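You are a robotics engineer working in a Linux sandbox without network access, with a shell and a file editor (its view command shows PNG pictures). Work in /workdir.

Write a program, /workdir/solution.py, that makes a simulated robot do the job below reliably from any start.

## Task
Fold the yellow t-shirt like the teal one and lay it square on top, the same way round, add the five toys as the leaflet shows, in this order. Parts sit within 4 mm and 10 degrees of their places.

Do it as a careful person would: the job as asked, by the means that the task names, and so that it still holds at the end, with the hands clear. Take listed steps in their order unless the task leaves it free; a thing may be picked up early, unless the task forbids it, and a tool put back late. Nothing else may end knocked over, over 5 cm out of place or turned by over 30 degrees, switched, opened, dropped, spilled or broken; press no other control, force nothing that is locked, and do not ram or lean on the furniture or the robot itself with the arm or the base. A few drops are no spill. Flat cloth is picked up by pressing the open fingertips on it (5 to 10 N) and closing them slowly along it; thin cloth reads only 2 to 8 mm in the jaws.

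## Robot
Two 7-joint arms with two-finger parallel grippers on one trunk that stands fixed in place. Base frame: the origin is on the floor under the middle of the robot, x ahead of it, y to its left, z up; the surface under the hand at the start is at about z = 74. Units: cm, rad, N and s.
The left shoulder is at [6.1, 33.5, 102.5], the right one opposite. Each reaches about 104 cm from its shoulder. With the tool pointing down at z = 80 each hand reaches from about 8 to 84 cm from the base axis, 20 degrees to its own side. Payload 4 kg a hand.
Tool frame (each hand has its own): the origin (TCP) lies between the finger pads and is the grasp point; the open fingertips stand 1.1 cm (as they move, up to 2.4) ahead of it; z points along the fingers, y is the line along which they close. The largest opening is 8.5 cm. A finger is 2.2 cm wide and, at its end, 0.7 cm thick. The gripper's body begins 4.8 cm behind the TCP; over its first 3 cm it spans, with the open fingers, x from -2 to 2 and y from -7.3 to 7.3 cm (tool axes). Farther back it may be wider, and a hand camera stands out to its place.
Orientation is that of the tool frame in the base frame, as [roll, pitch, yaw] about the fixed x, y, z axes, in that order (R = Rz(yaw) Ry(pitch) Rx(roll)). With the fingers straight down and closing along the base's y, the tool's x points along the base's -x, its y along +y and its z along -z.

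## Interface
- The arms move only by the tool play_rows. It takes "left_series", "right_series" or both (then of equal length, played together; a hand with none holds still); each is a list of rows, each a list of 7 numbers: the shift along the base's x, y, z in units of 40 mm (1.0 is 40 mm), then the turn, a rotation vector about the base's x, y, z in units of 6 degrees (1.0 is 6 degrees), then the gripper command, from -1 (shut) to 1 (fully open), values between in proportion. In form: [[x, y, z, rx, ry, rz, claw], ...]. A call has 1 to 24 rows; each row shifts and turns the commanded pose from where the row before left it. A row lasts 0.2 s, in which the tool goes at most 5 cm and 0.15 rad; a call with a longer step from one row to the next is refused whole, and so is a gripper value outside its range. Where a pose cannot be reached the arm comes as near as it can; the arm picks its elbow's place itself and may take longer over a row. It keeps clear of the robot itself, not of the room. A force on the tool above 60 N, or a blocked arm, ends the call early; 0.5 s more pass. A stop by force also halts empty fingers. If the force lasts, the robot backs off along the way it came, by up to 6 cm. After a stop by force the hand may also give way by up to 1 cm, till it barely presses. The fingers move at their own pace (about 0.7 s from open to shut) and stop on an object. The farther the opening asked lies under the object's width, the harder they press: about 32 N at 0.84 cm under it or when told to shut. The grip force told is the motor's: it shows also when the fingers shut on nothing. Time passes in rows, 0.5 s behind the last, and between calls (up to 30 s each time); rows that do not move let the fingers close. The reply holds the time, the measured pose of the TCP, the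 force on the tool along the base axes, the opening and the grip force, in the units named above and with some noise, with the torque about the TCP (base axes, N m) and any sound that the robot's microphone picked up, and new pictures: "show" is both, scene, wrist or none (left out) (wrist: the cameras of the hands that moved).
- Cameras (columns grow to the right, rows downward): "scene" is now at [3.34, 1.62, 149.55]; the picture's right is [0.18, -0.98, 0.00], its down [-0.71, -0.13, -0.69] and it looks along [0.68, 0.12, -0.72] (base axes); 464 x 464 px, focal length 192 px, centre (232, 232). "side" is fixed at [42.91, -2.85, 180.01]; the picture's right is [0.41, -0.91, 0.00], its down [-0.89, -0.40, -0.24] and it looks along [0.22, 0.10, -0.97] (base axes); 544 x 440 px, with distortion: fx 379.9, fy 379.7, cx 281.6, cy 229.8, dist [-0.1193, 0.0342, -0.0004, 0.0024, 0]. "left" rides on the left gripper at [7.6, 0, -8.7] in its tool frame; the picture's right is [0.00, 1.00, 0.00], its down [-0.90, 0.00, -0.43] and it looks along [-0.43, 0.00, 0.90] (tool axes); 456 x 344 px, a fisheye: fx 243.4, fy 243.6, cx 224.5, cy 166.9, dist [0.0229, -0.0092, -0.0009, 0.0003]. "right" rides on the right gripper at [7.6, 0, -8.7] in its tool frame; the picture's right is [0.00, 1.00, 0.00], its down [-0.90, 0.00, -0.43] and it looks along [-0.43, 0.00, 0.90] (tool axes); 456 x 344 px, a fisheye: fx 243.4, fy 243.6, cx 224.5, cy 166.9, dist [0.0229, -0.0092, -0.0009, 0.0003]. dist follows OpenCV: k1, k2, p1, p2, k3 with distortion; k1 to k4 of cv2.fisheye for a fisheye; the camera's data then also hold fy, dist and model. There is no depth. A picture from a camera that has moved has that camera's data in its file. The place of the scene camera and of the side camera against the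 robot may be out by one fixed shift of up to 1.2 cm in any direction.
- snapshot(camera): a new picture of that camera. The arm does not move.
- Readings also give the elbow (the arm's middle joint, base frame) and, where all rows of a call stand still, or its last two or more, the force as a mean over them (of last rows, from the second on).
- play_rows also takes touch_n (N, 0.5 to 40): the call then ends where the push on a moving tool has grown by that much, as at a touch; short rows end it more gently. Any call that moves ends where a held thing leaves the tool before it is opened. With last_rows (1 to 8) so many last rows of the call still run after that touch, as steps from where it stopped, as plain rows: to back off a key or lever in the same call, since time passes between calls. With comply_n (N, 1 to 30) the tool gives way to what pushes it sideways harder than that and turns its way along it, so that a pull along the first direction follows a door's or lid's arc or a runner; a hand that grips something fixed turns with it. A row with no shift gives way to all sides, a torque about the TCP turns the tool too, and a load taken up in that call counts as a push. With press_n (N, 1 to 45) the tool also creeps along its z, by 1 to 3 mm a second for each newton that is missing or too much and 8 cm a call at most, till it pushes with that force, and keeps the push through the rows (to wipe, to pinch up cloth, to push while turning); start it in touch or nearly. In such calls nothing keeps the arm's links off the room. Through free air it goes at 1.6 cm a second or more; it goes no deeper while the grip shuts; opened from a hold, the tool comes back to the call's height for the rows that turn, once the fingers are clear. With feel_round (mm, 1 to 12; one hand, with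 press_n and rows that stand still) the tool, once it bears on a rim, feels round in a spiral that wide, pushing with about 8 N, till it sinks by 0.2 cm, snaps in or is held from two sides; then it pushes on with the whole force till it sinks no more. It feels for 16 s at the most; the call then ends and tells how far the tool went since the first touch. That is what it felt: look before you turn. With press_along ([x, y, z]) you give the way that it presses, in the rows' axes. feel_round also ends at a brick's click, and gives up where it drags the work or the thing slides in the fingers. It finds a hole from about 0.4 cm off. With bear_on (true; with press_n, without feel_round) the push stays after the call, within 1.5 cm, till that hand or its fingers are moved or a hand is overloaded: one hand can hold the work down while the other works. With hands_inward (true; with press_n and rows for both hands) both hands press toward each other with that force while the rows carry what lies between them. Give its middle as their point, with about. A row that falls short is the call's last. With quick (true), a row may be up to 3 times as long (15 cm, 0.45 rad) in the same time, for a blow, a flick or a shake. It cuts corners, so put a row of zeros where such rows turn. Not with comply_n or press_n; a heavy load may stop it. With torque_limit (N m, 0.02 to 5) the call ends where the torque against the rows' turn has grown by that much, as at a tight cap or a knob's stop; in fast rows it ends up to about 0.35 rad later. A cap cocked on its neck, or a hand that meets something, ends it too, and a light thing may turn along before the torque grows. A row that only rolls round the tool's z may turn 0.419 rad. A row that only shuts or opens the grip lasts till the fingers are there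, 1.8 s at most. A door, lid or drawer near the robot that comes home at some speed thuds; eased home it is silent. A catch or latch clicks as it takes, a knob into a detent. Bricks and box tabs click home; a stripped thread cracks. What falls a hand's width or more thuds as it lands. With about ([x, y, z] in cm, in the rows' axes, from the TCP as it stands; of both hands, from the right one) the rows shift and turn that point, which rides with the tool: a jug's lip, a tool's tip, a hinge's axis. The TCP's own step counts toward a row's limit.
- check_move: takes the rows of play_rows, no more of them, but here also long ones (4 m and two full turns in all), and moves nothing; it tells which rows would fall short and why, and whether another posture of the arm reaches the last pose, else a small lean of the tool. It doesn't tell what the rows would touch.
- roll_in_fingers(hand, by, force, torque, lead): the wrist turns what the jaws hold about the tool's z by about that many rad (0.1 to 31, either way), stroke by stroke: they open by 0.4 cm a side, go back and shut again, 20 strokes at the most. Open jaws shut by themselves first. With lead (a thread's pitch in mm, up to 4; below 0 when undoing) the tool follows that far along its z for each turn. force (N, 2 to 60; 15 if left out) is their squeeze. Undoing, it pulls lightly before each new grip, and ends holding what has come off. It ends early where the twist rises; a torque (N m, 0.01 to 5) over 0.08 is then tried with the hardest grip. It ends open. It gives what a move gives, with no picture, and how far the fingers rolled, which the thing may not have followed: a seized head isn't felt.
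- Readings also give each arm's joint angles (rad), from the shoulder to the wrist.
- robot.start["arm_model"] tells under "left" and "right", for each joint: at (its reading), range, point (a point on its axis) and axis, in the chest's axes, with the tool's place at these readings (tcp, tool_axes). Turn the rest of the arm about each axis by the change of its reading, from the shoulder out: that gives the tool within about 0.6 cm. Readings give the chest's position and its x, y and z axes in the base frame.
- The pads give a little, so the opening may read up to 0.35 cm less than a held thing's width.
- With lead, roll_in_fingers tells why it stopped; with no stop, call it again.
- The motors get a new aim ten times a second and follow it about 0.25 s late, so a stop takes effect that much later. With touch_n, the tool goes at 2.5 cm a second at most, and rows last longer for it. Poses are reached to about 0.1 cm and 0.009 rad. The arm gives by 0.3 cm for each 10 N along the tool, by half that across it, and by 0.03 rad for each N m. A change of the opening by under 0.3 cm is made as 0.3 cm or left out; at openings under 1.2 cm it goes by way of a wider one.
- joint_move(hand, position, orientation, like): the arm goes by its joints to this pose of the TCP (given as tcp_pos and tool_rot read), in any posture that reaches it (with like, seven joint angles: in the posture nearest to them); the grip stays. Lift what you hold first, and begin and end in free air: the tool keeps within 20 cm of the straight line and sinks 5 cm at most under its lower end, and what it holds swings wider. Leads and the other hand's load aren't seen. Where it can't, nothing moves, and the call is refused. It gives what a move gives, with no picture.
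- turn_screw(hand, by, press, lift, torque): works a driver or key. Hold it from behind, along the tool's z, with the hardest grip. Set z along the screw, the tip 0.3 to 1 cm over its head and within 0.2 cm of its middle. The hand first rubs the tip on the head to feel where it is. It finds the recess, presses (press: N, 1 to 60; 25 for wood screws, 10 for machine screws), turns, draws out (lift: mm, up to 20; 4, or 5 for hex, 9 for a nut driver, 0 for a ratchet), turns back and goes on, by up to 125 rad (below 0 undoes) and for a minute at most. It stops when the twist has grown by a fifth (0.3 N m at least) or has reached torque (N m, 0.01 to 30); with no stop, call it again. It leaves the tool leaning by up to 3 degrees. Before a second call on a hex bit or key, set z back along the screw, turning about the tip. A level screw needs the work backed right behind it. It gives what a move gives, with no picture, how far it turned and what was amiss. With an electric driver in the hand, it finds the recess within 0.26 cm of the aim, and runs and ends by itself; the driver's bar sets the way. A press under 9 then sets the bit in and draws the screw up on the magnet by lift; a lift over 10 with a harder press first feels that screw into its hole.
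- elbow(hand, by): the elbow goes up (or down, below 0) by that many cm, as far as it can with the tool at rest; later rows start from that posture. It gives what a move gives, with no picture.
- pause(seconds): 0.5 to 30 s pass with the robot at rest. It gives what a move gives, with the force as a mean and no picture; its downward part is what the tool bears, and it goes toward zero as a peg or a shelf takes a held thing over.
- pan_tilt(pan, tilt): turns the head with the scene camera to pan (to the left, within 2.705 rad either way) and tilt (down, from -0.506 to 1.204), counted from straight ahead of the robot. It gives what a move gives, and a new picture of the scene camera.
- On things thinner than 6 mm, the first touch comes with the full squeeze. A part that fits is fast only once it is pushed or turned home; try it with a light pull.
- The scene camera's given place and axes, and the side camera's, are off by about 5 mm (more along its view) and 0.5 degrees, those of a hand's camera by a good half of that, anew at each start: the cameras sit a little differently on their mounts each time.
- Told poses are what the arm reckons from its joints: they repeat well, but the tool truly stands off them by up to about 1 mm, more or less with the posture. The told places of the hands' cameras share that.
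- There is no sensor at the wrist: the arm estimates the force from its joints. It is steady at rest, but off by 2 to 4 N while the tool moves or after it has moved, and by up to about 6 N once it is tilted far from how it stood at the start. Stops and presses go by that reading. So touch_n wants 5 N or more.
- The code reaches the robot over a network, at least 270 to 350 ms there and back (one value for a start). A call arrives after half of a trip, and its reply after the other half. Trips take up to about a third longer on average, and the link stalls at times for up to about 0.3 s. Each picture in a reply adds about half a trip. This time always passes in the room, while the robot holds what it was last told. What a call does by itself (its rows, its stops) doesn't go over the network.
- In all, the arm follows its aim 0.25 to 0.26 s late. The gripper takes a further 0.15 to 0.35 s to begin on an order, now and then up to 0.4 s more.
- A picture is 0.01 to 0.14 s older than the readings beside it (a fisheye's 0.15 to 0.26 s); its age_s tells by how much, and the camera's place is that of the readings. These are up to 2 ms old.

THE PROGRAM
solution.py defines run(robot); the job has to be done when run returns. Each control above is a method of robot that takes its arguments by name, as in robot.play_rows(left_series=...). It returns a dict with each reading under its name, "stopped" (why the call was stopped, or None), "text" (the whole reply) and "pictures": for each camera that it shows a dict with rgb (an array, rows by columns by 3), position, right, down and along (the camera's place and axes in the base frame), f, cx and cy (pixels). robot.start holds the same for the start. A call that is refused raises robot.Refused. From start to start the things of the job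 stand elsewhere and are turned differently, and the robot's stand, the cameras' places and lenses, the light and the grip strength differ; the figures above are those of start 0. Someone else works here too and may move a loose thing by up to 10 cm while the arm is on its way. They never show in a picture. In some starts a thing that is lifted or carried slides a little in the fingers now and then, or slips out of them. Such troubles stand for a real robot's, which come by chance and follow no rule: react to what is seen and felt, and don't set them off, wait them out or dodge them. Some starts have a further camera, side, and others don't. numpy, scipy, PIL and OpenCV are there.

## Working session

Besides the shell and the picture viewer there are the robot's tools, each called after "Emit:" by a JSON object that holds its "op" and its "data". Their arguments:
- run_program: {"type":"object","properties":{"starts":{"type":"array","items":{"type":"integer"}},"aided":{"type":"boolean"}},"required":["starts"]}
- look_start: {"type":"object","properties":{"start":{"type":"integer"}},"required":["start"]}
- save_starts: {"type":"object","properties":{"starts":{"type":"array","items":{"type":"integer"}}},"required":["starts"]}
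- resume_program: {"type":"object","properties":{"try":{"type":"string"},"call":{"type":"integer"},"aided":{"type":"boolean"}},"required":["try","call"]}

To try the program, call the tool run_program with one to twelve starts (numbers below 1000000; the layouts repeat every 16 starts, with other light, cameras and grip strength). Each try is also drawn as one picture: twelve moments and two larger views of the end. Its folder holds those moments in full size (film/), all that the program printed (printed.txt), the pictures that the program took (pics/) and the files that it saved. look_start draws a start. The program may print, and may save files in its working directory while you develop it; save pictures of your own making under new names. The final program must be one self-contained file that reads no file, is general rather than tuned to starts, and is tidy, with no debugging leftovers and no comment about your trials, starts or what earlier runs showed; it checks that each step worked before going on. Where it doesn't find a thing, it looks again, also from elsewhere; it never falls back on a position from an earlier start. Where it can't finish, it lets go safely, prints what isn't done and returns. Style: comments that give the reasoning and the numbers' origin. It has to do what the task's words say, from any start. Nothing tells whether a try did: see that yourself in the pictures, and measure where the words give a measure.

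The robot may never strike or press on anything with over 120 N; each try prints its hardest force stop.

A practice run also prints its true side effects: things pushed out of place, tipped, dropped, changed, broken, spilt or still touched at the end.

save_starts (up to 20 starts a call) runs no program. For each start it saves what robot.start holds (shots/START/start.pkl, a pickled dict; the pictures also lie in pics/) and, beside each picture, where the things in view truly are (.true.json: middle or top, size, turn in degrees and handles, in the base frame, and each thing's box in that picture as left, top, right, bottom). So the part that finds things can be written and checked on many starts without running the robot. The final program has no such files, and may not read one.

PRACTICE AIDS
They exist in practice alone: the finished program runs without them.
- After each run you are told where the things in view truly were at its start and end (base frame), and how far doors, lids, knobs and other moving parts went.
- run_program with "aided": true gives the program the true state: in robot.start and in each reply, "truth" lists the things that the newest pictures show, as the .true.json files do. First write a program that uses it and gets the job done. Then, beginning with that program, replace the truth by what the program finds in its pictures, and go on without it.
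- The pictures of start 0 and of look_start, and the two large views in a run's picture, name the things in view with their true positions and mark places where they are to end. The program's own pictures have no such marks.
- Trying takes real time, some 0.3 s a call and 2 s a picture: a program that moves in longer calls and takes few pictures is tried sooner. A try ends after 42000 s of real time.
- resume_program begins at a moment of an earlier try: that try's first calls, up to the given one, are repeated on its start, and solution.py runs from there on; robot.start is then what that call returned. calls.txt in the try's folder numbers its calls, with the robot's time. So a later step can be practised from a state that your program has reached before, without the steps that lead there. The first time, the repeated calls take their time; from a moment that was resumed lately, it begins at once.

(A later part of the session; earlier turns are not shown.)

```bash
cd /workdir; cat dev/src/a_base.py
```

```text
"""Fold the yellow t-shirt onto the teal one in the gift tray, then seat the five toys in the tray's block.

Lengths are cm and angles degrees, in the base frame. Sizes of things were measured on the things themselves;
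where they lie is always taken from pictures.
"""
from collections import namedtuple

import cv2
import numpy as np
from scipy import ndimage, optimize
from scipy.spatial.transform import Rotation

TABLE = 74.0
UP = np.array([0.0, 0.0, 1.0])
HANDS = ('left', 'right')


class Failed(Exception):
    """A step did not work and cannot be made good."""


# ---------------------------------------------------------------- geometry

def turned(axis, degrees):
    return Rotation.from_euler(axis, degrees, degrees=True).as_matrix()


def tool(heading, lean):
    """Fingers down, hand camera on the side of the heading, fingertips leaning towards the heading."""
    return turned('z', heading) @ turned('y', -lean) @ np.diag([1.0, -1.0, -1.0])


def unit(vector):
    return vector / (np.linalg.norm(vector, axis=-1, keepdims=True) + 1e-9)


class Frame:
    """Axes on the table top: u along the yaw, v to the left of it, h up."""

    def __init__(self, origin, yaw=0.0):
        self.origin = np.array([origin[0], origin[1], TABLE])
        self.yaw = float(yaw)
        self.axes = turned('z', yaw)

    def __call__(self, u, v, h=0.0):
        return self.origin + np.stack(np.broadcast_arrays(u, v, h), axis=-1) @ self.axes.T

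    def local(self, point):
        return (np.asarray(point) - self.origin) @ self.axes

    def gap_to(self, other):
        """How far the worse of two points 20 cm apart lies from its twin in the other frame."""
        return max(np.linalg.norm(self(u, 0) - other(u, 0)) for u in (-10, 10))


# ---------------------------------------------------------------- cameras

class Picture:
    """A picture with the model of the camera that took it."""

    def __init__(self, data):
        self.rgb = np.float32(data['rgb']) / 255
        self.hsv = cv2.cvtColor(cv2.GaussianBlur(self.rgb, (0, 0), 0.7), cv2.COLOR_RGB2HSV)
        self.position = np.array(data['position'], float)
        self.axes = np.array([data['right'], data['down'], data['along']], float).T
        self.focal = np.array([data['f'], data.get('fy', data['f'])])
        self.centre = np.array([data['cx'], data['cy']]) - 0.5      # array indices count from a pixel's middle
        self.fisheye = data['dist'] if data.get('model') == 'fisheye' else None

    def bent(self, angle):
        """Distance from the picture's centre, in focal lengths, of a ray at this angle to the optical axis."""
        if self.fisheye is None:
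            return np.tan(np.minimum(angle, 1.5))
        return angle * (1 + sum(k * np.minimum(angle, 1.4) ** (2 * i + 2) for i, k in enumerate(self.fisheye)))

    def project(self, points):
        seen = (np.asarray(points) - self.position) @ self.axes
        across = np.linalg.norm(seen[..., :2], axis=-1, keepdims=True) + 1e-9
        return self.centre + self.focal * seen[..., :2] / across * self.bent(np.arctan2(across, seen[..., 2:]))

    def meet(self, pixel, z):
        """Where the ray of a pixel meets the level z."""
        offset = (np.asarray(pixel, float) - self.centre) / self.focal
        angles = np.linspace(0, 1.4, 200)
        angle = np.interp(np.linalg.norm(offset), self.bent(angles), angles)
        ray = self.axes @ np.append(unit(offset) * np.sin(angle), np.cos(angle))
        return self.position + ray * (z - self.position[2]) / min(ray[2], -0.05)

    def colour(self, name):
        """Per pixel, from 0 to 1: how surely it has this colour."""
        hue, spread, least, most, darkest = COLOURS[name]
        h, s, v = cv2.split(self.hsv)
        off = np.abs((h - hue + 180) % 360 - 180)
        ramps = ((spread - off) / 6, (s - least) / 0.1, (most - s) / 0.1, (v - darkest) / 0.08)
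        return np.clip(np.min(ramps, axis=0) + 0.5, 0, 1)


# Hue, its spread, least and most saturation, least brightness. Light changes brightness a lot but hue by under
# 10 degrees, so the bounds lie midway between neighbouring colours.
COLOURS = {
    'yellow': (52, 14, 0.30, 2.0, 0.15),
    'orange': (26, 12, 0.55, 2.0, 0.15),
    'red': (358, 12, 0.58, 2.0, 0.20),
    'pink': (326, 21, 0.30, 2.0, 0.08),
    'purple': (264, 22, 0.30, 2.0, 0.12),
    'blue': (212, 16, 0.68, 2.0, 0.15),
    'table': (214, 22, 0.27, 0.68, 0.10),
    'teal': (180, 17, 0.30, 2.0, 0.15),
    'green': (122, 38, 0.22, 2.0, 0.20),
    'white': (0, 360, -1.0, 0.20, 0.48),
}


def sample(image, pixels):
    """The image between its pixels; 0 outside it."""
    pixels = np.float32(pixels)
    flat = pixels.reshape(-1, pixels.shape[-2], 2)
    values = cv2.remap(image, flat[..., 0], flat[..., 1], cv2.INTER_LINEAR)
    return values.reshape(pixels.shape[:-1] + image.shape[2:])


class Plan:
    """A view from straight above of a level piece of a frame: rows run along u, columns along v."""

    def __init__(self, frame, u_range, v_range, h, cell):
        self.frame, self.cell = frame, cell
        self.u, self.v = np.arange(*u_range, cell), np.arange(*v_range, cell)
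        self.points = frame(self.u[:, None], self.v[None, :], h)

    def of(self, picture, image):
        return sample(image, picture.project(self.points))

    def evidence(self, pictures, pro, contra):
        """From +1 (shows a colour of pro) to -1 (one of contra); 0 where hidden by something else or out of view."""
        total = sum(self.of(p, sum(map(p.colour, pro)) - sum(map(p.colour, contra))) for p in pictures)
        return np.clip(total, -1, 1)

    def fit(self, evidence, outline, yaws):
        """The frame in which an outline covers the most evidence, and the mean evidence under it (1 at best)."""
        size = int(np.linalg.norm(outline, axis=1).max() / self.cell) + 2

        def stencil(yaw):
            corners = outline @ turned('z', yaw)[:2, :2].T / self.cell + size
            mask = np.zeros((2 * size + 1, 2 * size + 1), np.float32)
            return cv2.fillPoly(mask, [np.int32(corners[:, ::-1] * 16)], 1.0, shift=4)

        def best_place(yaw):
            score = cv2.filter2D(evidence, -1, stencil(yaw), borderType=cv2.BORDER_CONSTANT)
            return score.max(), *np.unravel_index(score.argmax(), score.shape), yaw

        inside = np.argwhere(stencil(0) > 0) - size
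        smooth = cv2.GaussianBlur(evidence, (0, 0), 1.0)

        def mean_under(pose, image=smooth):
            cells = inside @ turned('z', pose[2])[:2, :2].T + pose[:2]
            return ndimage.map_coordinates(image, cells.T, order=1).mean()

        start = np.array(max(map(best_place, yaws))[1:], float)
        simplex = np.vstack([start, start + np.eye(3)])
        row, column, yaw = pose = optimize.minimize(lambda pose: -mean_under(pose), start, method='Nelder-Mead',
                                                    options={'initial_simplex': simplex, 'xatol': 0.05}).x
        origin = self.frame(self.u[0] + row * self.cell, self.v[0] + column * self.cell)
        return Frame(origin, self.frame.yaw + yaw), mean_under(pose, evidence)


def mirrored(left_half):
    """A closed outline from the (u, v) corners of its left half."""
    half = np.array(left_half, float)
    return np.vstack([half, half[::-1] * [1, -1]])


def largest_patch(mask):
    labels, count = ndimage.label(mask)
    if count == 0:
        return mask
    return ndimage.binary_fill_holes(labels == 1 + np.bincount(labels.ravel())[1:].argmax())


# ---------------------------------------------------------------- arms

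Goal = namedtuple('Goal', 'at turn gap', defaults=(None, None, None))      # place, orientation, opening; None keeps it

OPEN = 8.5
SHOULDERS = {'left': np.array([6.1, 33.5, 102.5]), 'right': np.array([6.1, -33.5, 102.5])}
WRIST = np.array([0, 0, -31.0])         # in the tool frame, from the arm model
WRIST_REACH = 71.0                      # the stretched arm spans 73.5
WRIST_NEAREST = 26.5                    # the elbow's end stop keeps the wrist 24 from the shoulder
POSTURE = {'left': [0.1, 0.5, 0.0, 1.5, 0.0, 0.8, -0.1], 'right': [-0.3, 0.5, -0.7, 1.8, 0.1, 0.5, 0.2]}   # elbows up
CAMERA = np.array([7.6, 0, -8.7])
CAMERA_AXIS = unit(np.array([-0.43, 0, 0.90]))
TCP = np.zeros(3)
FINGERTIP = np.array([-1.1, 0, 2.4])    # the corner of the shut fingers that a leaning tool holds cloth with


def wrist_distance(hand, at, turn, point=FINGERTIP):
    return np.linalg.norm(at + turn @ (WRIST - point) - SHOULDERS[hand])


def least_lean(hand, at, heading, lean, point=FINGERTIP):
    """Leaning brings the wrist nearer to the shoulder: the least lean, from this one on, that reaches the place."""
    for lean in range(int(lean), 80):
        if wrist_distance(hand, at, tool(heading, lean), point) < WRIST_REACH:
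            break
    return lean


class Arms:
    """Moves in straight legs. A leg is a dict of a Goal per hand, which places self.point of that tool."""

    def __init__(self, robot):
        self.robot, self.now = robot, robot.start
        self.point = FINGERTIP
        self.gap = {hand: self.opening(hand) for hand in HANDS}

    def turn(self, hand):
        return Rotation.from_euler('xyz', self.now[hand + '_tool_rot']).as_matrix()

    def at(self, hand):
        return np.array(self.now[hand + '_tcp_pos']) + self.turn(hand) @ self.point

    def opening(self, hand):
        return self.now[hand + '_opening']

    def rows(self, legs, step, swing):
        """The rows of play_rows for each hand that moves, and where each hand ends."""
        hands = [hand for hand in HANDS if any(hand in leg for leg in legs)]
        here = {hand: Goal(self.at(hand), self.turn(hand), self.gap[hand]) for hand in hands}
        rows = {hand: [] for hand in hands}
        for leg in legs:
            there = {hand: Goal(*(old if new is None else new for old, new in zip(here[hand], leg.get(hand, Goal()))))
                     for hand in hands}
            spin = {hand: Rotation.from_matrix(there[hand].turn @ here[hand].turn.T).as_rotvec() for hand in hands}
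            count = int(np.ceil(max(leg.get('rows', 1),
                                    *(np.linalg.norm(there[hand].at - here[hand].at) / step for hand in hands),
                                    *(np.linalg.norm(spin[hand]) / swing for hand in hands))))
            for hand in hands:
                a, b, parts = here[hand], there[hand], np.linspace(0, 1, count + 1)
                tcp = [a.at + (b.at - a.at) * f - Rotation.from_rotvec(spin[hand] * f).apply(a.turn @ self.point)
                       for f in parts]
                for shift, f in zip(np.diff(tcp, axis=0), parts[1:]):
                    claw = np.clip((a.gap + (b.gap - a.gap) * f) / 4.26 - 1, -1, 1)
                    rows[hand].append([*map(float, shift / 4), *map(float, np.degrees(spin[hand]) / count / 6), float(claw)])
            here = there
        return rows, here

    def can(self, *legs):
        rows, _ = self.rows(legs, step=15, swing=0.6)
        return 'every row is in reach' in self.robot.check_move(**{h + '_series': r for h, r in rows.items()})['text']

    def attempt(self, *legs, step=3.5, **options):
        """Plays the legs, step cm a row at most. True if no call was stopped and the hands arrived."""
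        rows, ends = self.rows(legs, step, swing=0.13)
        for first in range(0, max(map(len, rows.values())), 24):
            series = {hand + '_series': rows[hand][first:first + 24] for hand in rows}
            self.now = self.robot.play_rows(**series, show='none', **options)
            joints(self.now, series)  # DEV
            self.gap.update({hand: (series[hand + '_series'][-1][6] + 1) * 4.26 for hand in rows})
            if self.now['stopped']:
                log('  stopped', self.now['stopped'])  # DEV
                return False
        # A press leaves the commanded pose up to 1 cm under the true one, hence the wide margin.
        return all(np.linalg.norm(self.at(hand) - ends[hand].at) < 1.6
                   and Rotation.from_matrix(self.turn(hand) @ ends[hand].turn.T).magnitude() < 0.1 for hand in rows)

    def move(self, *legs, **options):
        if not self.attempt(*legs, **options):
            log('  short', [l for l in self.now['text'].split('\n') if 'row' in l], [{h: np.round(g.at, 1) for h, g in l.items() if h != 'rows' and g.at is not None} for l in legs])  # DEV
            raise Failed(f"a move fell short ({self.now['stopped'] or 'out of reach'})")

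    def swing(self, hand, goal):
        """By the joints, which also brings the arm back into its easy posture; straight if that finds no way."""
        try:
            self.now = self.robot.joint_move(hand=hand, position=(goal.at - goal.turn @ self.point).tolist(), like=POSTURE[hand],
                                             orientation=Rotation.from_matrix(goal.turn).as_euler('xyz').tolist())
        except self.robot.Refused:
            log('  swing refused')  # DEV
            self.move({hand: goal})

    def viewpoint(self, hand, target, distance, heading=0.0, lean=25):
        """The hand's camera aimed at a target. At a lean of 25 it looks straight down; open fingers hide least."""
        sight = CAMERA + distance * CAMERA_AXIS
        turn = tool(heading, least_lean(hand, target, heading, lean, sight))
        return Goal(target + turn @ (self.point - sight), turn, OPEN)

    def picture(self, camera, tag=''):  # DEV
        reply = self.robot.snapshot(camera=camera)  # DEV
        keep(reply, camera, tag)  # DEV
        return Picture(reply['pictures'][camera])  # DEV
    #FINAL def picture(self, camera):
    #FINAL     return Picture(self.robot.snapshot(camera=camera)['pictures'][camera])
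```

```bash
cd /workdir; cat dev/src/b_seecloth.py
```

```text
# ---------------------------------------------------------------- seeing the shirts

# The flat yellow shirt from the middle of its hem: hem corner, armpit, sleeve's two corners, shoulder, neck.
SHIRT = mirrored([(0, 16.65), (26, 16.65), (24.8, 20.3), (34, 26), (40.5, 14), (43.6, 7), (45, 5.5), (43.7, 4), (43.3, 0)])
NECK = 43.3
# The teal shirt from its middle: fold, shoulder, neck. Its top lies 2.5 over the table.
PILE = mirrored([(-10.8, 8.2), (-10, 8.9), (8.6, 9.0), (9.7, 7), (10.8, 5.3), (9.9, 3.8), (9.5, 0)])
PILE_TOP = 2.5
TRAY = mirrored([(-14.6, 15.8), (14.6, 15.8)])
TRAY_HEIGHT = 3.6
WORKSPACE = Frame((0, 0)), (25, 115), (-65, 85)


def find_flat_shirt(pictures, near=None):
    """The frame of the flat shirt (origin: middle of the hem, u to the neck) and how much of it is seen to fit."""
    middle = np.array([NECK / 2, 0])
    if near is None:
        plan = Plan(*WORKSPACE, 0.3, 1.0)
    else:
        plan = Plan(near, (-14, 60), (-40, 40), 0.3, 0.4)
    frame, fit = plan.fit(plan.evidence(pictures, ['yellow'], ['table']), SHIRT - middle, range(-32, 33, 4))
    return Frame(frame(*-middle), frame.yaw), fit


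def find_pile(pictures, near=None):
    """The frame of the teal shirt (origin: its middle, u to the neck) and how much of it is seen to fit."""
    if near is None:
        plan = Plan(*WORKSPACE, PILE_TOP - 0.5, 1.0)
    else:
        plan = Plan(near, (-26, 26), (-24, 24), PILE_TOP - 0.5, 0.25)
    pile, fit = plan.fit(plan.evidence(pictures, ['teal'], ['pink', 'table']), PILE, range(-32, 33, 4))
    if near is not None:
        # The soft outline tells the turn to 2 degrees only; where the tray agrees, its straight walls tell it better.
        plan = Plan(pile, (-22, 22), (-26, 20), TRAY_HEIGHT, 0.25)
        tray, _ = plan.fit(plan.evidence(pictures, ['pink', 'white', 'teal'], ['table']), TRAY, range(-4, 5, 2))
        if abs(tray.yaw - pile.yaw) < 4:
            pile = Frame(pile.origin, tray.yaw)
    return pile, fit


class Outline:
    """The outline of the yellow shirt, front up and neck along u, as seen at the height h in a piece of a frame."""

    def __init__(self, picture, frame, u_range, v_range, h):
        plan = Plan(frame, u_range, v_range, h, 0.2)
        mask = largest_patch(plan.of(picture, picture.colour('yellow')) > 0.5)
        self.area = mask.sum() * plan.cell ** 2
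        if self.area < 200:         # half of the finished packet
            raise Failed('the yellow shirt is not where it was laid')
        self.front_up = (mask & (plan.of(picture, picture.colour('green')) > 0.5)).sum() * plan.cell ** 2 > 5
        rows, columns = mask.any(axis=1), mask.any(axis=0)
        self.u, self.v = plan.u[rows], plan.v[columns]
        self.right = plan.v[mask.argmax(axis=1)][rows]
        self.left = plan.v[::-1][mask[:, ::-1].argmax(axis=1)][rows]
        self.near = plan.u[mask.argmax(axis=0)][columns]
        self.far = plan.u[::-1][mask[::-1].argmax(axis=0)][columns]
        self.neck = self.find_neck()

    def find_neck(self):
        """The middle of the neck: where the far edge has the shape of the collar with its two points."""
        across = np.linspace(-6.6, 6.6, 67)
        collar = np.interp(np.abs(across), SHIRT[8::-1, 1][:5], SHIRT[8::-1, 0][:5]) - NECK

        def match(v):
            rest = np.interp(v + across, self.v, self.far, left=-50, right=-50) - collar
            slope, level = np.polyfit(across, rest, 1)
            return np.std(rest - slope * across) + 0.1 * abs(slope) + 0.05 * (self.far.max() - level), level, v

        return np.array(min(map(match, self.v))[1:])

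    def side(self, edge, u_from, u_to):
        """A straight line v(u) through a stretch of the left or right edge."""
        part = (self.u > u_from) & (self.u < u_to)
        if part.sum() < 10:
            raise Failed('the yellow shirt is crumpled')
        return np.poly1d(np.polyfit(self.u[part], edge[part], 1))


def cloth_points(picture):
    """Points of the table, one per square cm, that lie at least 2 cm inside the yellow shirt."""
    plan = Plan(*WORKSPACE, 0.5, 1.0)
    return plan.points[ndimage.binary_erosion(largest_patch(plan.of(picture, picture.colour('yellow')) > 0.5), iterations=2)]


def has_moved(points, pictures):
    """Does bare table show where the shirt was?"""
    bare = sum(sample(p.colour('table'), p.project(points)) for p in pictures) > 0.5
    log('  bare', int(bare.sum()), 'of', len(points))  # DEV
    return bare.sum() > 15
```

```bash
cd /workdir; cat dev/src/c_fold.py; cat dev/src/z_dev.py; cat dev/build.py; cat dev/x_fold.py; cat dev/x_var.py
```

```text
# ---------------------------------------------------------------- folding

# The shirt lies on its front but must end front up. Three lifts with both hands do that:
#   flip:  take it by its right side and lay it over to the left; it comes to lie front up on its own left flap;
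#   tuck:  take it on the other fold line, let that flap hang and lay the shirt down on it;
#   drape: take the strip by its middle, so that it hangs folded, and lay it on the pile.

FOLD_LINE = 8.9         # from the shirt's middle; the fold comes out 0.7 inside the pinch
ONE_SHEET, TWO_SHEETS, FOUR_SHEETS = 0.12, 0.26, 0.55      # least readings of the jaws; one sheet reads 0.19
TRIES = 4
V = dict(heading=15, lean=48, gap=4.0, hgap=4.7, hin=3, T=42.5, du=1.8, su=32.5, fu=3.3, inset=(5.0, 4.5), lean3=42, gap3=5.5, press=10, x=46.5, fw=0.5, up=-0.3, wide=0, mid=21.3, again=0, n=0, close=8, end=-9.0, fgap=4.5, troll=0, side=0.2)  # DEV
Grip = namedtuple('Grip', 'goal gap least aside')       # aside: the shift to fresh cloth if it reads under least


def pinch(arms, grips, seen):
    """Pinches the cloth with a Grip per hand. False, with open hands above it, if it had moved or was not caught."""
    def above(h):
        return {hand: Goal(grip.goal.at + h * UP, grip.goal.turn, grip.gap) for hand, grip in grips.items()}

    def pressed(gaps, rows):
        # Rows that only change the grip wait for the fingers; a trace of a shift keeps them to their 0.2 s.
        arms.attempt({**{hand: Goal(arms.at(hand) - 0.06 * UP, None, gap) for hand, gap in gaps.items()}, 'rows': rows},
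                     {**{hand: Goal(arms.at(hand) - 0.04 * UP) for hand in gaps}, 'rows': 2},
                     press_n=V['press'], press_along=[0, 0, -1])

    def lift(hands):
        # The press has left the commanded pose under the true one, so this comes out short.
        arms.attempt({hand: Goal(arms.at(hand) + 2.5 * UP) for hand in hands}, step=0.7)

    # One hand after the other: where the right arm has to pass under the left one, the left must be there first.
    for hand in HANDS:
        arms.move({hand: above(10)[hand]})
    arms.move(above(4))
    if has_moved(seen, [arms.picture(hand, 'hover') for hand in HANDS]):
        arms.move(above(10))
        return False
    arms.move(above(0.5), step=2)
    wide = {hand: grip.gap for hand, grip in grips.items()}
    pressed(wide, 1)
    pressed(dict.fromkeys(HANDS, 0), V['close'])
    info(arms, 'shut')  # DEV
    # A pinch that missed a sheet would pull the sheets apart. Opening on the table spreads its ridge again.
    thin = {hand: grip.gap for hand, grip in grips.items() if arms.opening(hand) < grip.least}
    V['n'] += 1  # DEV
    if V['n'] == V['again']: thin = {'right': grips['right'].gap}  # DEV
    if thin:
        pressed(thin, 5)
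        lift(thin)
        arms.move(*({hand: Goal(above(h)[hand].at + grips[hand].aside, None, thin[hand] + 0.5) for hand in thin} for h in (2.5, 0.5)), step=2)
        pressed({hand: None for hand in thin}, 1)
        pressed(dict.fromkeys(thin, 0), V['close'])
        info(arms, 'shut')  # DEV
    caught = min(map(arms.opening, HANDS)) >= ONE_SHEET
    if not caught:
        pressed(wide, 5)
    lift(HANDS)
    if not caught:
        arms.move(above(10), step=2)
    return caught


def let_go(arms, way, gap=3.0):
    """Opens a little and draws the fingers off along the cloth, which spreads the pinched ridge again."""
    ends = {hand: arms.at(hand) for hand in HANDS}
    info(arms, 'laid')  # DEV
    arms.move({**{hand: Goal(gap=gap) for hand in HANDS}, 'rows': 2},
              {**{hand: Goal(ends[hand] + way) for hand in HANDS}, 'rows': 3},
              {hand: Goal(ends[hand] + way + 7 * UP) for hand in HANDS})


def survey(arms, bench, middle, tag):
    """A picture from the left hand, 42 cm over a point of the bench, with the right hand out of its view."""
    arms.move({'right': Goal(bench(2, -16, 20), tool(70, 50))})
    arms.move({'left': arms.viewpoint('left', bench(*middle), 42)})
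    picture = arms.picture('left', tag)
    truth('yellow t-shirt', tag)  # DEV
    return picture


def flip(arms, shirt, bench):
    for _ in range(TRIES):
        picture = survey(arms, bench, bench.local(shirt(21, 0))[:2], 'flat')
        shirt, fit = find_flat_shirt([picture], shirt)
        log('flat', shirt.origin, shirt.yaw, fit)  # DEV
        if fit < 0.6:
            continue
        # Sleeve and hem corner, each far enough inside for both open fingertips to land on cloth.
        sleeve, hem = shirt(33, -22.3), shirt(V['fu'], -15.3)
        grips = {'left': Grip(Goal(sleeve, tool(shirt.yaw, least_lean('left', sleeve, shirt.yaw, 20))), 4.0, ONE_SHEET, shirt.axes @ [-1.5, 0.5, 0]),
                 'right': Grip(Goal(hem, tool(shirt.yaw + 90, 50)), V['fgap'], TWO_SHEETS, shirt.axes @ [0.3, 0.8, 0])}
        if pinch(arms, grips, cloth_points(picture)):
            break
    else:
        raise Failed('the flat shirt could not be picked up')

    sleeve, hem = arms.at('left'), arms.at('right')
    sleeve_u, hem_u = shirt.local(sleeve)[0] + V['su'] - 33, shirt.local(hem)[0]

    def both(v, h, sleeve_v, sleeve_h, lean, right):
        sleeve = bench(sleeve_u, sleeve_v, sleeve_h)
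        return {'left': Goal(sleeve, tool(bench.yaw, least_lean('left', sleeve, bench.yaw, lean))),
                'right': Goal(bench(hem_u, v, h), tool(bench.yaw + right, 55))}

    w = V['fw']  # DEV
    arms.move({'left': Goal(sleeve + [0, -3, 8]), 'right': Goal(hem + [0, -2, 4])}, both(-9.8, 22 + w, -9.8, 29 + w, 40, 80), step=2.5)
    info(arms, 'apex'); log('force', arms.now['left_ft_force'], arms.now['right_ft_force'])  # DEV
    end = both(19.6 + w, 1.5, 26.1 + w, 5, 20, 75)
    # The left hand rolls over with the sleeve; kept upright, it would leave the sleeve's end curled.
    end['left'] = end['left']._replace(turn=turned('x', -40) @ tool(0, least_lean('left', end['left'].at + [0, 20, -8], 0, 25)))
    arms.move(both(0.6, 20 + w, 0.6, 27 + w, 40, 80), both(16.6 + w, 5, 17.6 + w, 11, 30, 75), end, step=2.5)
    let_go(arms, bench.axes @ [0, 2.5, 0.5])


def tuck_legs(line, length, heading):
    """The way of both hands from the pinch to the lay. line: origin at the collar hand's end, u along the fold."""
    legs = []
    w, z = V['wide'], V['up']  # DEV
    COLLAR = [(-1.5, 9), (-6, 18 + z), (-17.6 - w, 19 + z), (-20 - w, 15 + z), (-12, 10.5), (-5, 5.5), (0, 1.5)]
    HEM = [(-2.5, 6), (-9, 13 + z), (-22.5 - w, 15.5 + z), (-22 - w, 13 + z), (-12.5, 9), (-6, 4.5), (0, 1.5)]
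    HEM[-1] = (-(V['hgap'] - 4) / 2, 1.5)  # DEV
    for (v, h), (hem_v, hem_h) in zip(COLLAR, HEM):
        collar = line(0, v, h)
        span = np.sqrt(length ** 2 - (v - hem_v) ** 2 - (h - hem_h) ** 2)
        legs.append({'left': Goal(collar, tool(line.yaw, least_lean('left', collar, line.yaw, 20))),
                     'right': Goal(line(-span, hem_v, hem_h), tool(line.yaw + heading, V['lean']))})
    if V['troll']: g = legs[-1]['left']; legs[-1]['left'] = Goal(g.at + [0, 0.5, 0.7], turned('x', -V['troll']) @ tool(0, least_lean('left', g.at + [0, 15, -4], 0, 25)))  # DEV
    return legs


def tuck(arms, bench):
    for _ in range(TRIES):
        picture = survey(arms, bench, (19, 10), 'flip')
        shape = Outline(picture, bench, (-10, 52), (-10, 42), 0.7)
        neck_u, neck_v = shape.neck
        # The shirt may lie askew, so at the hem the fold line goes by the side seam, unless that is curled in.
        fold = neck_v + FOLD_LINE
        hem_v = np.clip(shape.side(shape.left, 13, 21)(17) - (SHIRT[0, 1] - FOLD_LINE), fold - 0.5, fold + 3)
        hem_u = np.interp(hem_v, shape.v, shape.near)
        log('flipped', shape.front_up, shape.neck, hem_u, hem_v - fold, shape.side(shape.right, 3, 36)([2, 38]))  # DEV
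        if not shape.front_up or not 35 < neck_u - hem_u < 47:
            raise Failed('the shirt did not come to lie front up')
        collar, hem = bench(neck_u - 2.3, fold), bench(hem_u + V['hin'], hem_v)
        # Pulled taut, the fold comes out straight. It is laid level with the first fold, or the strip would be skew.
        slack = np.clip(V['T'] - (neck_u - hem_u), 0, 5)
        first = shape.side(shape.right, 3, 36)
        ends = np.interp(first(2) + 2, shape.v, shape.near), np.interp(first(38) + 2, shape.v, shape.far)
        collar_u = np.clip(np.mean(ends) + V['T'] / 2 - V['du'], neck_u - 4.3, neck_u + 0.7)
        line = Frame(bench(collar_u, fold - 2.5), bench.yaw + np.degrees((fold - hem_v) / 38))
        log('shift', collar_u - neck_u + 2.3, line.yaw)  # DEV
        for heading in range(V['heading'], 76, 10):
            places = {'left': Goal(collar, tool(bench.yaw, least_lean('left', collar, bench.yaw, 20))),
                      'right': Goal(hem, tool(bench.yaw + heading, V['lean']))}
            legs = tuck_legs(line, np.linalg.norm(collar - hem) + slack, heading)
            if arms.can({hand: goal._replace(at=goal.at + 10 * UP) for hand, goal in places.items()}, places, *legs[1:4], legs[-1]):
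                break
        log('heading', heading, 'slack', slack)  # DEV
        grips = {'left': Grip(places['left'], V['gap'], ONE_SHEET, bench.axes @ [-1.5, 0, 0]),
                 'right': Grip(places['right'], V['hgap'], TWO_SHEETS, bench.axes @ [2.5, 0, 0])}
        if pinch(arms, grips, cloth_points(picture)):
            break
    else:
        raise Failed('the half-folded shirt could not be picked up')
    legs = tuck_legs(line, np.linalg.norm(arms.at('left') - arms.at('right')) + slack, heading)
    arms.move(*legs[:3], step=2.5)
    log('force', arms.now['left_ft_force'], arms.now['right_ft_force'])  # DEV
    info(arms, 'apex2')  # DEV
    arms.move(*legs[3:], step=2)
    let_go(arms, bench.axes @ [0, 3, 0.5])


def look_at_pile(arms, pile):
    for shift in ((0, 0), (-4, 4), (4, -4)):
        arms.swing('right', arms.viewpoint('right', pile(*shift, PILE_TOP), 34, heading=20, lean=28))
        arms.move({'right': Goal(gap=OPEN), 'rows': 2})
        found, fit = find_pile([arms.picture('right', 'pile')], pile)
        log('pile', found.origin, found.yaw, fit); truth('folded teal t-shirt')  # DEV
        if fit > 0.55:
            return found
    raise Failed('the teal shirt is not to be seen')


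def drape(arms, bench, pile):
    for _ in range(TRIES):
        picture = survey(arms, bench, (19, 7), 'tuck')
        shape = Outline(picture, bench, (-10, 52), (-12, 36), 0.9)
        neck_u, neck_v = shape.neck
        left, right = (shape.side(edge, neck_u - 33, neck_u - 5) for edge in (shape.left, shape.right))
        middle = (left + right) / 2
        strip = Frame(bench(neck_u - V['mid'], middle(neck_u - V['mid'])), bench.yaw + np.degrees(np.arctan(middle[1])))
        half = (left - right)(neck_u - V['mid']) / 2
        v_left, v_right = half - V['inset'][0], V['inset'][1] - half
        log('strip', shape.front_up, shape.neck, 'off', neck_v - middle(neck_u), 'yaw', strip.yaw, 'width', np.interp(neck_u - np.array([39, 33, 27, 22, 16, 10, 4]), shape.u, shape.left - shape.right))  # DEV
        pile = look_at_pile(arms, pile)
        grips = {}
        for hand, v, inward in (('left', v_left, -90), ('right', v_right, 90)):
            turn = tool(strip.yaw + inward, least_lean(hand, strip(0, v), strip.yaw + inward, V['lean3']))
            grips[hand] = Grip(Goal(strip(0, v), turn), V['gap3'], FOUR_SHEETS, strip.axes @ [0, -1.0 * np.sign(inward), 0])
        if pinch(arms, grips, cloth_points(picture)):
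            break
    else:
        raise Failed('the folded strip could not be picked up by all its layers')
    v_left, v_right = (strip.local(arms.at(hand))[1] for hand in HANDS)
    place = Frame(pile(0, V['side']), pile.yaw)

    def both(frame, u, h, pitch):
        turn = frame.axes @ turned('y', -pitch)
        return {'left': Goal(frame(u, v_left, h), turn @ tool(-90, V['lean3'])), 'right': Goal(frame(u, v_right, h), turn @ tool(90, V['lean3']))}

    arms.move(both(strip, 0, 28, 45), step=2.5)
    info(arms, 'hang')  # DEV
    arms.move(both(place, 12, 28, 45), step=2.5)
    arms.picture('scene', 'over')  # DEV
    # Pitched fingers lay the fold down level, but near the robot the elbow cannot bend enough for that.
    for pitch in range(40, -20, -5):
        if all(wrist_distance(hand, goal.at, goal.turn) > WRIST_NEAREST for hand, goal in both(place, -13, 7, pitch).items()):
            break
    legs = both(place, 11, 24, 45), both(place, -2.8, 9, pitch), both(place, V['end'], 4.6, pitch)
    log('pitch', pitch)  # DEV
    arms.move(*legs, step=2)
    let_go(arms, pile.axes @ [-3.5, 0, 2.4], gap=3.5)
    return pile


def locate(arms):
    """Where the shirt and the pile roughly are; brings both arms into the postures that they work in."""
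    pictures = [Picture(arms.robot.start['pictures'][camera]) for camera in ('scene', *HANDS)]
    # Both wrists start near the end of their last joint's range, turned the other way round.
    arms.swing('left', Goal(np.array([60, 32, 103.0]), tool(0, 25)))
    arms.swing('right', Goal(np.array([48, -12, 102.0]), tool(20, 30)))
    for left, right in (((70, 38), (58, -8)), ((55, 50), (55, -28)), ((80, 25), (62, 5)), (None, None)):
        (shirt, shirt_fit), (pile, pile_fit) = find_flat_shirt(pictures), find_pile(pictures)
        log('locate', shirt.origin, shirt.yaw, shirt_fit, pile.origin, pile.yaw, pile_fit)  # DEV
        if shirt_fit > 0.7 and pile_fit > 0.45:
            return shirt, pile
        if left is None:
            raise Failed('the two shirts are not to be seen')
        arms.move({hand: arms.viewpoint(hand, np.array([*at, TABLE]), 45) for hand, at in zip(HANDS, (left, right))})
        pictures = [arms.picture(camera, 'search') for camera in ('scene', *HANDS)]


def fold(arms):
    shirt, pile = locate(arms)
    pile = look_at_pile(arms, pile)
    bench = Frame((max(pile.origin[0] - 17, V['x']), pile.origin[1] + 21.5))
    log('bench', bench.origin)  # DEV
    flip(arms, shirt, bench)
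    tuck(arms, bench)
    return drape(arms, bench, pile)
import pickle, time  # DEV
_T0 = time.time(); _N = [0]; TRUTH = {}  # DEV
def log(*a):  # DEV
    with open('log.txt', 'a') as f: print(*[np.round(x, 2) if isinstance(x, (float, np.ndarray, np.floating)) else x for x in a], file=f)  # DEV
def keep(reply, camera, tag):  # DEV
    _N[0] += 1; TRUTH.update({t['name']: t for t in reply.get('truth') or []})  # DEV
    pickle.dump({'pic': reply['pictures'][camera], 'truth': reply.get('truth'), 'reply': {k: v for k, v in reply.items() if k != 'pictures'}}, open(f's{_N[0]:03d}_{tag}_{camera}.pkl', 'wb'))  # DEV
def info(arms, tag):  # DEV
    L = arms.now; log(tag, f"t={L['t']} real={time.time() - _T0:.0f}", *[x for h in HANDS for x in (h[0], np.round(arms.at(h), 1), L[h + '_opening'], L[h + '_grip_force'])])  # DEV
def truth(name, tag=''):  # DEV
    if name in TRUTH: log('   TRUTH', tag, name, {k: v for k, v in TRUTH[name].items() if k not in ('name', 'box', 'corners', 'size')})  # DEV
def joints(L, series):  # DEV
    with open('joints.txt', 'a') as f: print(L['t'], len(list(series.values())[0]), *[x for h in HANDS if h + '_series' in series for x in (h[0], np.round(L[h + '_tcp_pos'], 1).tolist(), np.round(L[h + '_joint angles'], 2).tolist(), np.round(L[h + '_elbow']).tolist(), L[h + '_ft_force'])], L['stopped'] or '', file=f)  # DEV
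import sys, glob, re
# build.py final|dev out [extra files]
mode, out = sys.argv[1], sys.argv[2]
text = ''.join(open(f).read() for f in sorted(glob.glob('/workdir/dev/src/*.py')) + sys.argv[3:])
lines = []
for l in text.split('\n'):
    if mode == 'final':
        if l.endswith('# DEV'): continue
        l = l.replace('#FINAL ', '')
        l = re.sub(r"(\.picture\([^,()]+), f?'[^']*'\)", r'\1)', l)
    elif '#FINAL' in l: continue
    lines.append(l)
open(out, 'w').write('\n'.join(lines))
IDS = {(77.9, 41.2): 0, (68.3, 42.2): 1, (70.1, 43.5): 2, (67.3, 39.9): 3, (65.6, 42.5): 4, (72.8, 36.1): 5, (72.9, 40.0): 6, (67.6, 33.2): 7, (66.7, 29.1): 8, (73.8, 36.0): 9, (65.6, 34.9): 10, (75.4, 28.4): 11, (56.4, 43.8): 12, (59.9, 46.6): 13, (58.8, 33.3): 14, (64.4, 29.7): 15}
def layout(robot):
    TRUTH.update({t['name']: t for t in robot.start['truth']})
    c = np.array(TRUTH['yellow t-shirt']['centre'][:2]); return IDS[min(IDS, key=lambda k: np.linalg.norm(c - k))]
def endviews(arms, pile, tag):
    park = Goal(pile(-5, 36, 25), tool(-45, 30), OPEN)
    arms.move({'left': park, 'right': arms.viewpoint('right', pile(0, 0, 5), 30, lean=28)}); arms.picture('right', tag); truth('yellow t-shirt', tag)
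    g = arms.viewpoint('right', pile(0, 0, 5), 30, lean=28)
    arms.move({'right': g._replace(at=g.at + [-6, 0, 0]), 'left': arms.viewpoint('left', pile(0, 5, 4), 30, heading=-75, lean=78)}); arms.picture('left', tag + 'C')
    arms.move({'left': park})
def run(robot):
    arms = Arms(robot); k = layout(robot); V.update(VARIANTS.get(k, {})); log(k, V)
    try:
        pile = fold(arms)
        endviews(arms, pile, 'end')
        if V.get('pat'):
            for u, v in ((-8.5, -6), (-8.5, 0), (-8.5, 6), (5, 6.5), (5, -6.5)):
                R = tool(0, 10)
                arms.move({'right': Goal(pile(u, v, 10), R, 0.0)}, {'right': Goal(pile(u, v, 5))})
                arms.attempt({'right': Goal(), 'rows': 4}, press_n=20, press_along=[0, 0, -1]); info(arms, 'pat')
                arms.move({'right': Goal(pile(u, v, 10))})
            endviews(arms, pile, 'patted')
    except Failed as e:
        print('FAILED', e); info(arms, 'failed'); arms.picture('scene', 'failed')
VARIANTS = {0: dict(), 1: dict(su=31.5), 2: dict(su=33), 3: dict(su=32, inset=(5.0, 4.0)), 4: dict(fw=0, up=-1, wide=-0.7),
            6: dict(su=32, fw=0, up=-1), 7: dict(su=32, fu=2.6), 9: dict(fw=1, up=-1, wide=-1), 10: dict(su=31.5, inset=(5.5, 5)),
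            13: dict(su=32, T=43), 14: dict(su=32, hin=4), 15: dict(su=33, fw=0, up=0.5, wide=-0.5)}
```

```bash
cd /workdir; cat dev/e4.py; ls runs/006_start0 runs/013_start0; cat runs/006_start0/log.txt | head -80; tail -12 runs/013_start0/calls.txt
```

```text
TOYS = [('bubble bottle', 3.2, 9.2), ('kaleidoscope', 2.9, 10.5), ('dough tub', 4.0, 6.6), ('sidewalk chalk', 2.5, 9.0), ('bead tube', 3.5, 7.8)]
def run(robot):
    b = B(robot); tray = np.array(b.T['gift tray']['centre']); k = b.layout(); print('tray', tray, k)
    b.off = {h: np.zeros(3) for h in H}
    b.ready()
    T = Frame(tray, 0); R0 = tool(0, 15)
    show = lambda n, tag: print('  ', tag, n, b.T[n]['centre'], 'tilt', b.T[n]['tilt'], 'yaw', b.T[n]['yaw'], 'tcp', b.pos('right'), b.last['right_opening'], b.last['right_grip_force'], b.last['right_ft_force'])
    b.move([{'right': (T(0, -2, 24), tool(0, 35)), 'left': (T(-2, 32, 20), tool(-70, 55))}]); b.snap('right', 'tray')
    b.move([{'right': (T(-3, -12, 16), tool(0, 30))}]); b.snap('right', 'holesA')
    b.move([{'right': (T(0, -14, 16), tool(70, 30))}]); b.snap('right', 'holesB')
    b.move([{'right': (T(0, -20, 18), tool(-70, 20))}]); b.snap('right', 'holesC')
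    b.move([{'right': (T(0, -28, 26), tool(0, 35))}]); b.snap('right', 'toys'); b.snap('left', 'toys')
    for i, (n, d, hgt) in enumerate(TOYS):
        g = max(hgt - 1.5, 6.3)
        def best():
            c = np.array(b.T[n]['centre'][:2]); o = [np.array(b.T[m[0]]['centre'][:2]) - c for m in TOYS[i + 1:]]
            def clear(hd):
                F = Frame((0, 0), hd); return min([6] + [np.hypot(max(abs(F.of(x)[0]) - 2, 0), max(abs(F.of(x)[1]) - 6, 0)) for x in o]) - abs(hd) / 100
            return c, max(range(-75, 76, 15), key=clear)
        c, hd = best(); R = tool(hd, 15)
        for tries in range(3):
            b.move([{'right': ([*c, 89], R, d + 2.5)}]); b.snap('right', f'hover{i}'); show(n, 'hover')
            c2, hd = best(); R = tool(hd, 15)
            if np.linalg.norm(c2 - c) < 0.3: break
            print('MOVED', n, c, c2); c = c2
        b.move([{'right': ([*c, 74 + g], R)}], step=2); b.snap('right', f'around{i}'); show(n, 'around')
        b.move([{'right': (None, None, d - 0.4), 'n': 1}, {'right': (), 'n': 2}]); show(n, 'grip')
        b.move([{'right': ([*c, 74 + g + 11.5],)}]); b.snap('right', f'lift{i}'); show(n, 'lift')
        off = np.array([[0, 0], [0.1, 0], [0, 0.15], [-0.2, 0], [0, -0.3]][(i + k) % 5]) if k >= 6 else np.zeros(2)
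        hole = T(-11.2 + 5.6 * i, -12.3)[:2] + off
        b.move([{'right': ([*hole, 74 + g + 11.5], R0)}, {'right': ([*hole, 74 + g + 4.6],)}]); b.snap('right', f'above{i}'); b.snap('left', f'above{i}'); show(n, f'above off={off}')
        b.move([{'right': ([*hole, 74 + g + 0.2],)}], step=0.4, touch_n=5); show(n, 'in')
        p = b.pos('right')
        b.move([{'right': (None, None, d + 1.6)}, {'right': ([p[0], p[1], 89],)}]); b.snap('right', f'done{i}'); show(n, 'done')
    print(b.T['gift tray'])
runs/006_start0:
calls.txt
film
film.png
log.txt
pics
printed.txt
s01_tray_right.pkl
s02_holesA_right.pkl
s03_holesB_right.pkl
s04_holesC_right.pkl
s05_toys_right.pkl
s06_toys_left.pkl
s07_hover0_right.pkl
s08_around0_right.pkl
s09_lift0_right.pkl
s10_above0_right.pkl
s11_above0_left.pkl
s12_done0_right.pkl
s13_hover1_right.pkl
s14_around1_right.pkl
s15_lift1_right.pkl
s16_above1_right.pkl
s17_above1_left.pkl
s18_done1_right.pkl
s19_hover2_right.pkl
s20_around2_right.pkl
s21_lift2_right.pkl
s22_above2_right.pkl
s23_above2_left.pkl
s24_done2_right.pkl
s25_hover3_right.pkl
s26_around3_right.pkl
s27_lift3_right.pkl
s28_above3_right.pkl
s29_above3_left.pkl
s30_done3_right.pkl
s31_hover4_right.pkl
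s32_around4_right.pkl
s33_lift4_right.pkl
s34_above4_right.pkl
s35_above4_left.pkl
s36_done4_right.pkl
solution.py

runs/013_start0:
calls.txt
film
film.png
joints.txt
log.txt
pics
printed.txt
s001_pile_right.pkl
s002_flat_left.pkl
s003_hover_left.pkl
s004_hover_right.pkl
s005_flip_left.pkl
s006_hover_left.pkl
s007_hover_right.pkl
s008_tuck_left.pkl
s009_pile_right.pkl
s010_hover_left.pkl
s011_hover_right.pkl
s012_over_scene.pkl
s013_end_right.pkl
s014_endC_left.pkl
solution.py
tray [65.  -5.5 75.8] 0
   hover bubble bottle [62.8, -26.8, 78.6] tilt 0 yaw 46.0 tcp [ 62.75 -26.75  88.97] 5.69 0.0 [0.3, -0.3, 1.0]
   around bubble bottle [62.8, -26.8, 78.6] tilt 0 yaw 46.0 tcp [ 62.77 -26.86  81.62] 5.69 0.0 [0.6, 0.3, 0.6]
   grip bubble bottle [62.8, -26.8, 78.6] tilt 0 yaw 46.0 tcp [ 62.75 -26.85  81.68] 3.17 9.9 [0.3, 0.2, 0.6]
   lift bubble bottle [62.8, -26.8, 90.1] tilt 0 yaw 46.0 tcp [ 62.82 -26.79  93.22] 3.17 10.0 [-0.2, 0.4, -1.3]
   above off=[0. 0.] bubble bottle [53.8, -17.8, 83.2] tilt 1 yaw 91.0 tcp [ 53.84 -17.82  86.32] 3.17 10.1 [1.1, 0.8, -0.5]
  !! stopped stopped in row 12 (right hand): the force on the tool changed by as much as was asked; the commanded pose now lies on the row's line, as far along as the tool got
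   in bubble bottle [53.8, -17.8, 83.2] tilt 1 yaw 91.0 tcp [ 53.8  -17.81  82.08] 3.17 9.8 [1.4, -0.2, 1.8]
   done bubble bottle [53.7, -17.8, 79.0] tilt 0 yaw 91.0 tcp [ 53.81 -17.86  89.04] 4.8 0.1 [1.1, -0.2, -0.4]
   hover kaleidoscope [76.6, -32.7, 79.2] tilt 0 yaw 96.0 tcp [ 76.6  -32.61  88.93] 5.4 0.2 [0.4, -0.1, -0.1]
   around kaleidoscope [76.6, -32.7, 79.2] tilt 0 yaw 96.0 tcp [ 76.67 -32.68  83.  ] 5.4 0.1 [0.4, 0.3, 1.3]
   grip kaleidoscope [76.6, -32.7, 79.2] tilt 0 yaw 96.0 tcp [ 76.65 -32.71  83.03] 2.88 18.0 [0.3, -0.1, 0.5]
   lift kaleidoscope [76.5, -32.7, 90.7] tilt 0 yaw 96.0 tcp [ 76.56 -32.77  94.43] 2.88 18.6 [0.6, 0.3, -0.4]
   above off=[0. 0.] kaleidoscope [59.3, -17.8, 83.9] tilt 0 yaw 141.0 tcp [ 59.43 -17.75  87.64] 2.88 18.6 [-0.1, -0.4, 0.6]
  !! stopped stopped in row 12 (right hand): the force on the tool changed by as much as was asked; the commanded pose now lies on the row's line, as far along as the tool got
   in kaleidoscope [59.3, -17.8, 83.9] tilt 0 yaw 141.0 tcp [ 59.45 -17.79  83.42] 2.88 18.6 [0.4, 0.1, 2.2]
   done kaleidoscope [59.4, -17.7, 79.6] tilt 0 yaw 141.0 tcp [ 59.4  -17.84  89.04] 4.49 0.1 [1.4, -0.1, -0.6]
   hover dough tub [51.0, -34.8, 77.3] tilt 0 yaw 103.0 tcp [ 51.08 -34.71  88.96] 6.53 0.1 [1.8, -0.5, 1.2]
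   around dough tub [51.0, -34.8, 77.3] tilt 0 yaw 103.0 tcp [ 50.97 -34.75  80.25] 6.48 0.0 [0.1, 0.5, 1.7]
   grip dough tub [51.0, -34.8, 77.3] tilt 0 yaw 103.0 tcp [ 50.99 -34.76  80.3 ] 3.96 18.3 [0.0, 0.3, 1.2]
   lift dough tub [50.9, -34.8, 88.7] tilt 0 yaw 102.0 tcp [ 50.89 -34.81  91.68] 3.96 18.5 [1.3, -0.4, 0.0]
   above off=[0. 0.] dough tub [65.0, -17.9, 81.9] tilt 0 yaw 102.0 tcp [ 65.05 -17.83  84.99] 3.96 17.7 [0.2, 0.3, -0.6]
  !! stopped stopped in row 12 (right hand): the force on the tool changed by as much as was asked; the commanded pose now lies on the row's line, as far along as the tool got
   in dough tub [65.0, -17.9, 81.9] tilt 0 yaw 102.0 tcp [ 65.05 -17.86  80.7 ] 3.96 18.1 [0.7, 0.3, 2.2]
   done dough tub [65.1, -17.9, 77.7] tilt 0 yaw 102.0 tcp [ 65.04 -17.86  89.04] 5.59 0.0 [1.0, -0.3, -0.4]
   hover sidewalk chalk [72.3, -27.2, 78.5] tilt 0 yaw -17.0 tcp [ 72.28 -27.01  89.04] 4.99 0.0 [1.0, 0.1, 0.8]
   around sidewalk chalk [72.3, -27.2, 78.5] tilt 0 yaw -17.0 tcp [ 72.27 -27.41  81.55] 4.99 0.1 [-0.1, 0.9, 0.6]
   grip sidewalk chalk [72.3, -27.2, 78.5] tilt 0 yaw -17.0 tcp [ 72.27 -27.37  81.55] 2.35 18.3 [0.0, 1.0, 0.6]
   lift sidewalk chalk [72.3, -27.2, 89.9] tilt 1 yaw -17.0 tcp [ 72.28 -27.26  92.86] 2.35 18.6 [0.9, -0.3, 0.1]
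   above off=[0. 0.] sidewalk chalk [70.7, -17.7, 83.1] tilt 1 yaw -17.0 tcp [ 70.69 -17.72  86.24] 2.35 19.1 [1.1, -0.3, 1.0]
  !! stopped stopped in row 12 (right hand): the force on the tool changed by as much as was asked; the commanded pose now lies on the row's line, as far along as the tool got
   in sidewalk chalk [70.7, -17.7, 83.1] tilt 1 yaw -17.0 tcp [ 70.6  -17.86  81.96] 2.35 18.2 [0.7, 0.3, 1.9]
   done sidewalk chalk [70.6, -17.7, 78.9] tilt 0 yaw -17.0 tcp [ 70.53 -17.86  88.97] 4.08 0.0 [2.4, -0.3, -0.2]
   hover bead tube [64.9, -35.9, 77.9] tilt 0 yaw -39.0 tcp [ 64.85 -35.93  89.06] 6.04 0.2 [0.6, -0.7, 1.1]
   around bead tube [64.9, -35.9, 77.9] tilt 0 yaw -39.0 tcp [ 65.01 -35.84  80.37] 6.04 0.0 [0.8, 0.7, 0.4]
   grip bead tube [64.9, -35.9, 77.9] tilt 0 yaw -39.0 tcp [ 65.01 -35.84  80.35] 3.48 17.9 [1.4, 0.1, -0.2]
   lift bead tube [64.7, -35.9, 89.4] tilt 0 yaw -39.0 tcp [ 64.71 -35.91  91.85] 3.48 17.3 [1.2, -0.3, 0.2]
   above off=[0. 0.] bead tube [76.2, -17.8, 82.4] tilt 0 yaw -39.0 tcp [ 76.36 -17.78  84.86] 3.48 17.4 [1.4, 0.4, 1.1]
   in bead tube [76.2, -17.8, 82.4] tilt 0 yaw -39.0 tcp [ 76.28 -17.75  80.75] 3.48 17.7 [-0.4, -0.8, 4.0]
   done bead tube [76.2, -17.8, 78.3] tilt 0 yaw -39.0 tcp [ 76.14 -17.78  88.68] 5.08 0.0 [1.4, -0.3, -0.1]
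{'name': 'gift tray', 'centre': [65.0, -5.5, 75.8], 'size': [31.6, 29.2, 3.6], 'yaw': -90.0, 'tilt': 0, 'foot_top_z': [74.0, 77.6]}
51 146.7 s play_rows
52 148.3 s play_rows
53 151.6 s play_rows
54 154.8 s play_rows
55 155.2 s snapshot
56 159.9 s play_rows
57 163.0 s play_rows
58 167.2 s play_rows
59 167.6 s snapshot
60 170.2 s play_rows
61 170.6 s snapshot
62 173.4 s play_rows
```

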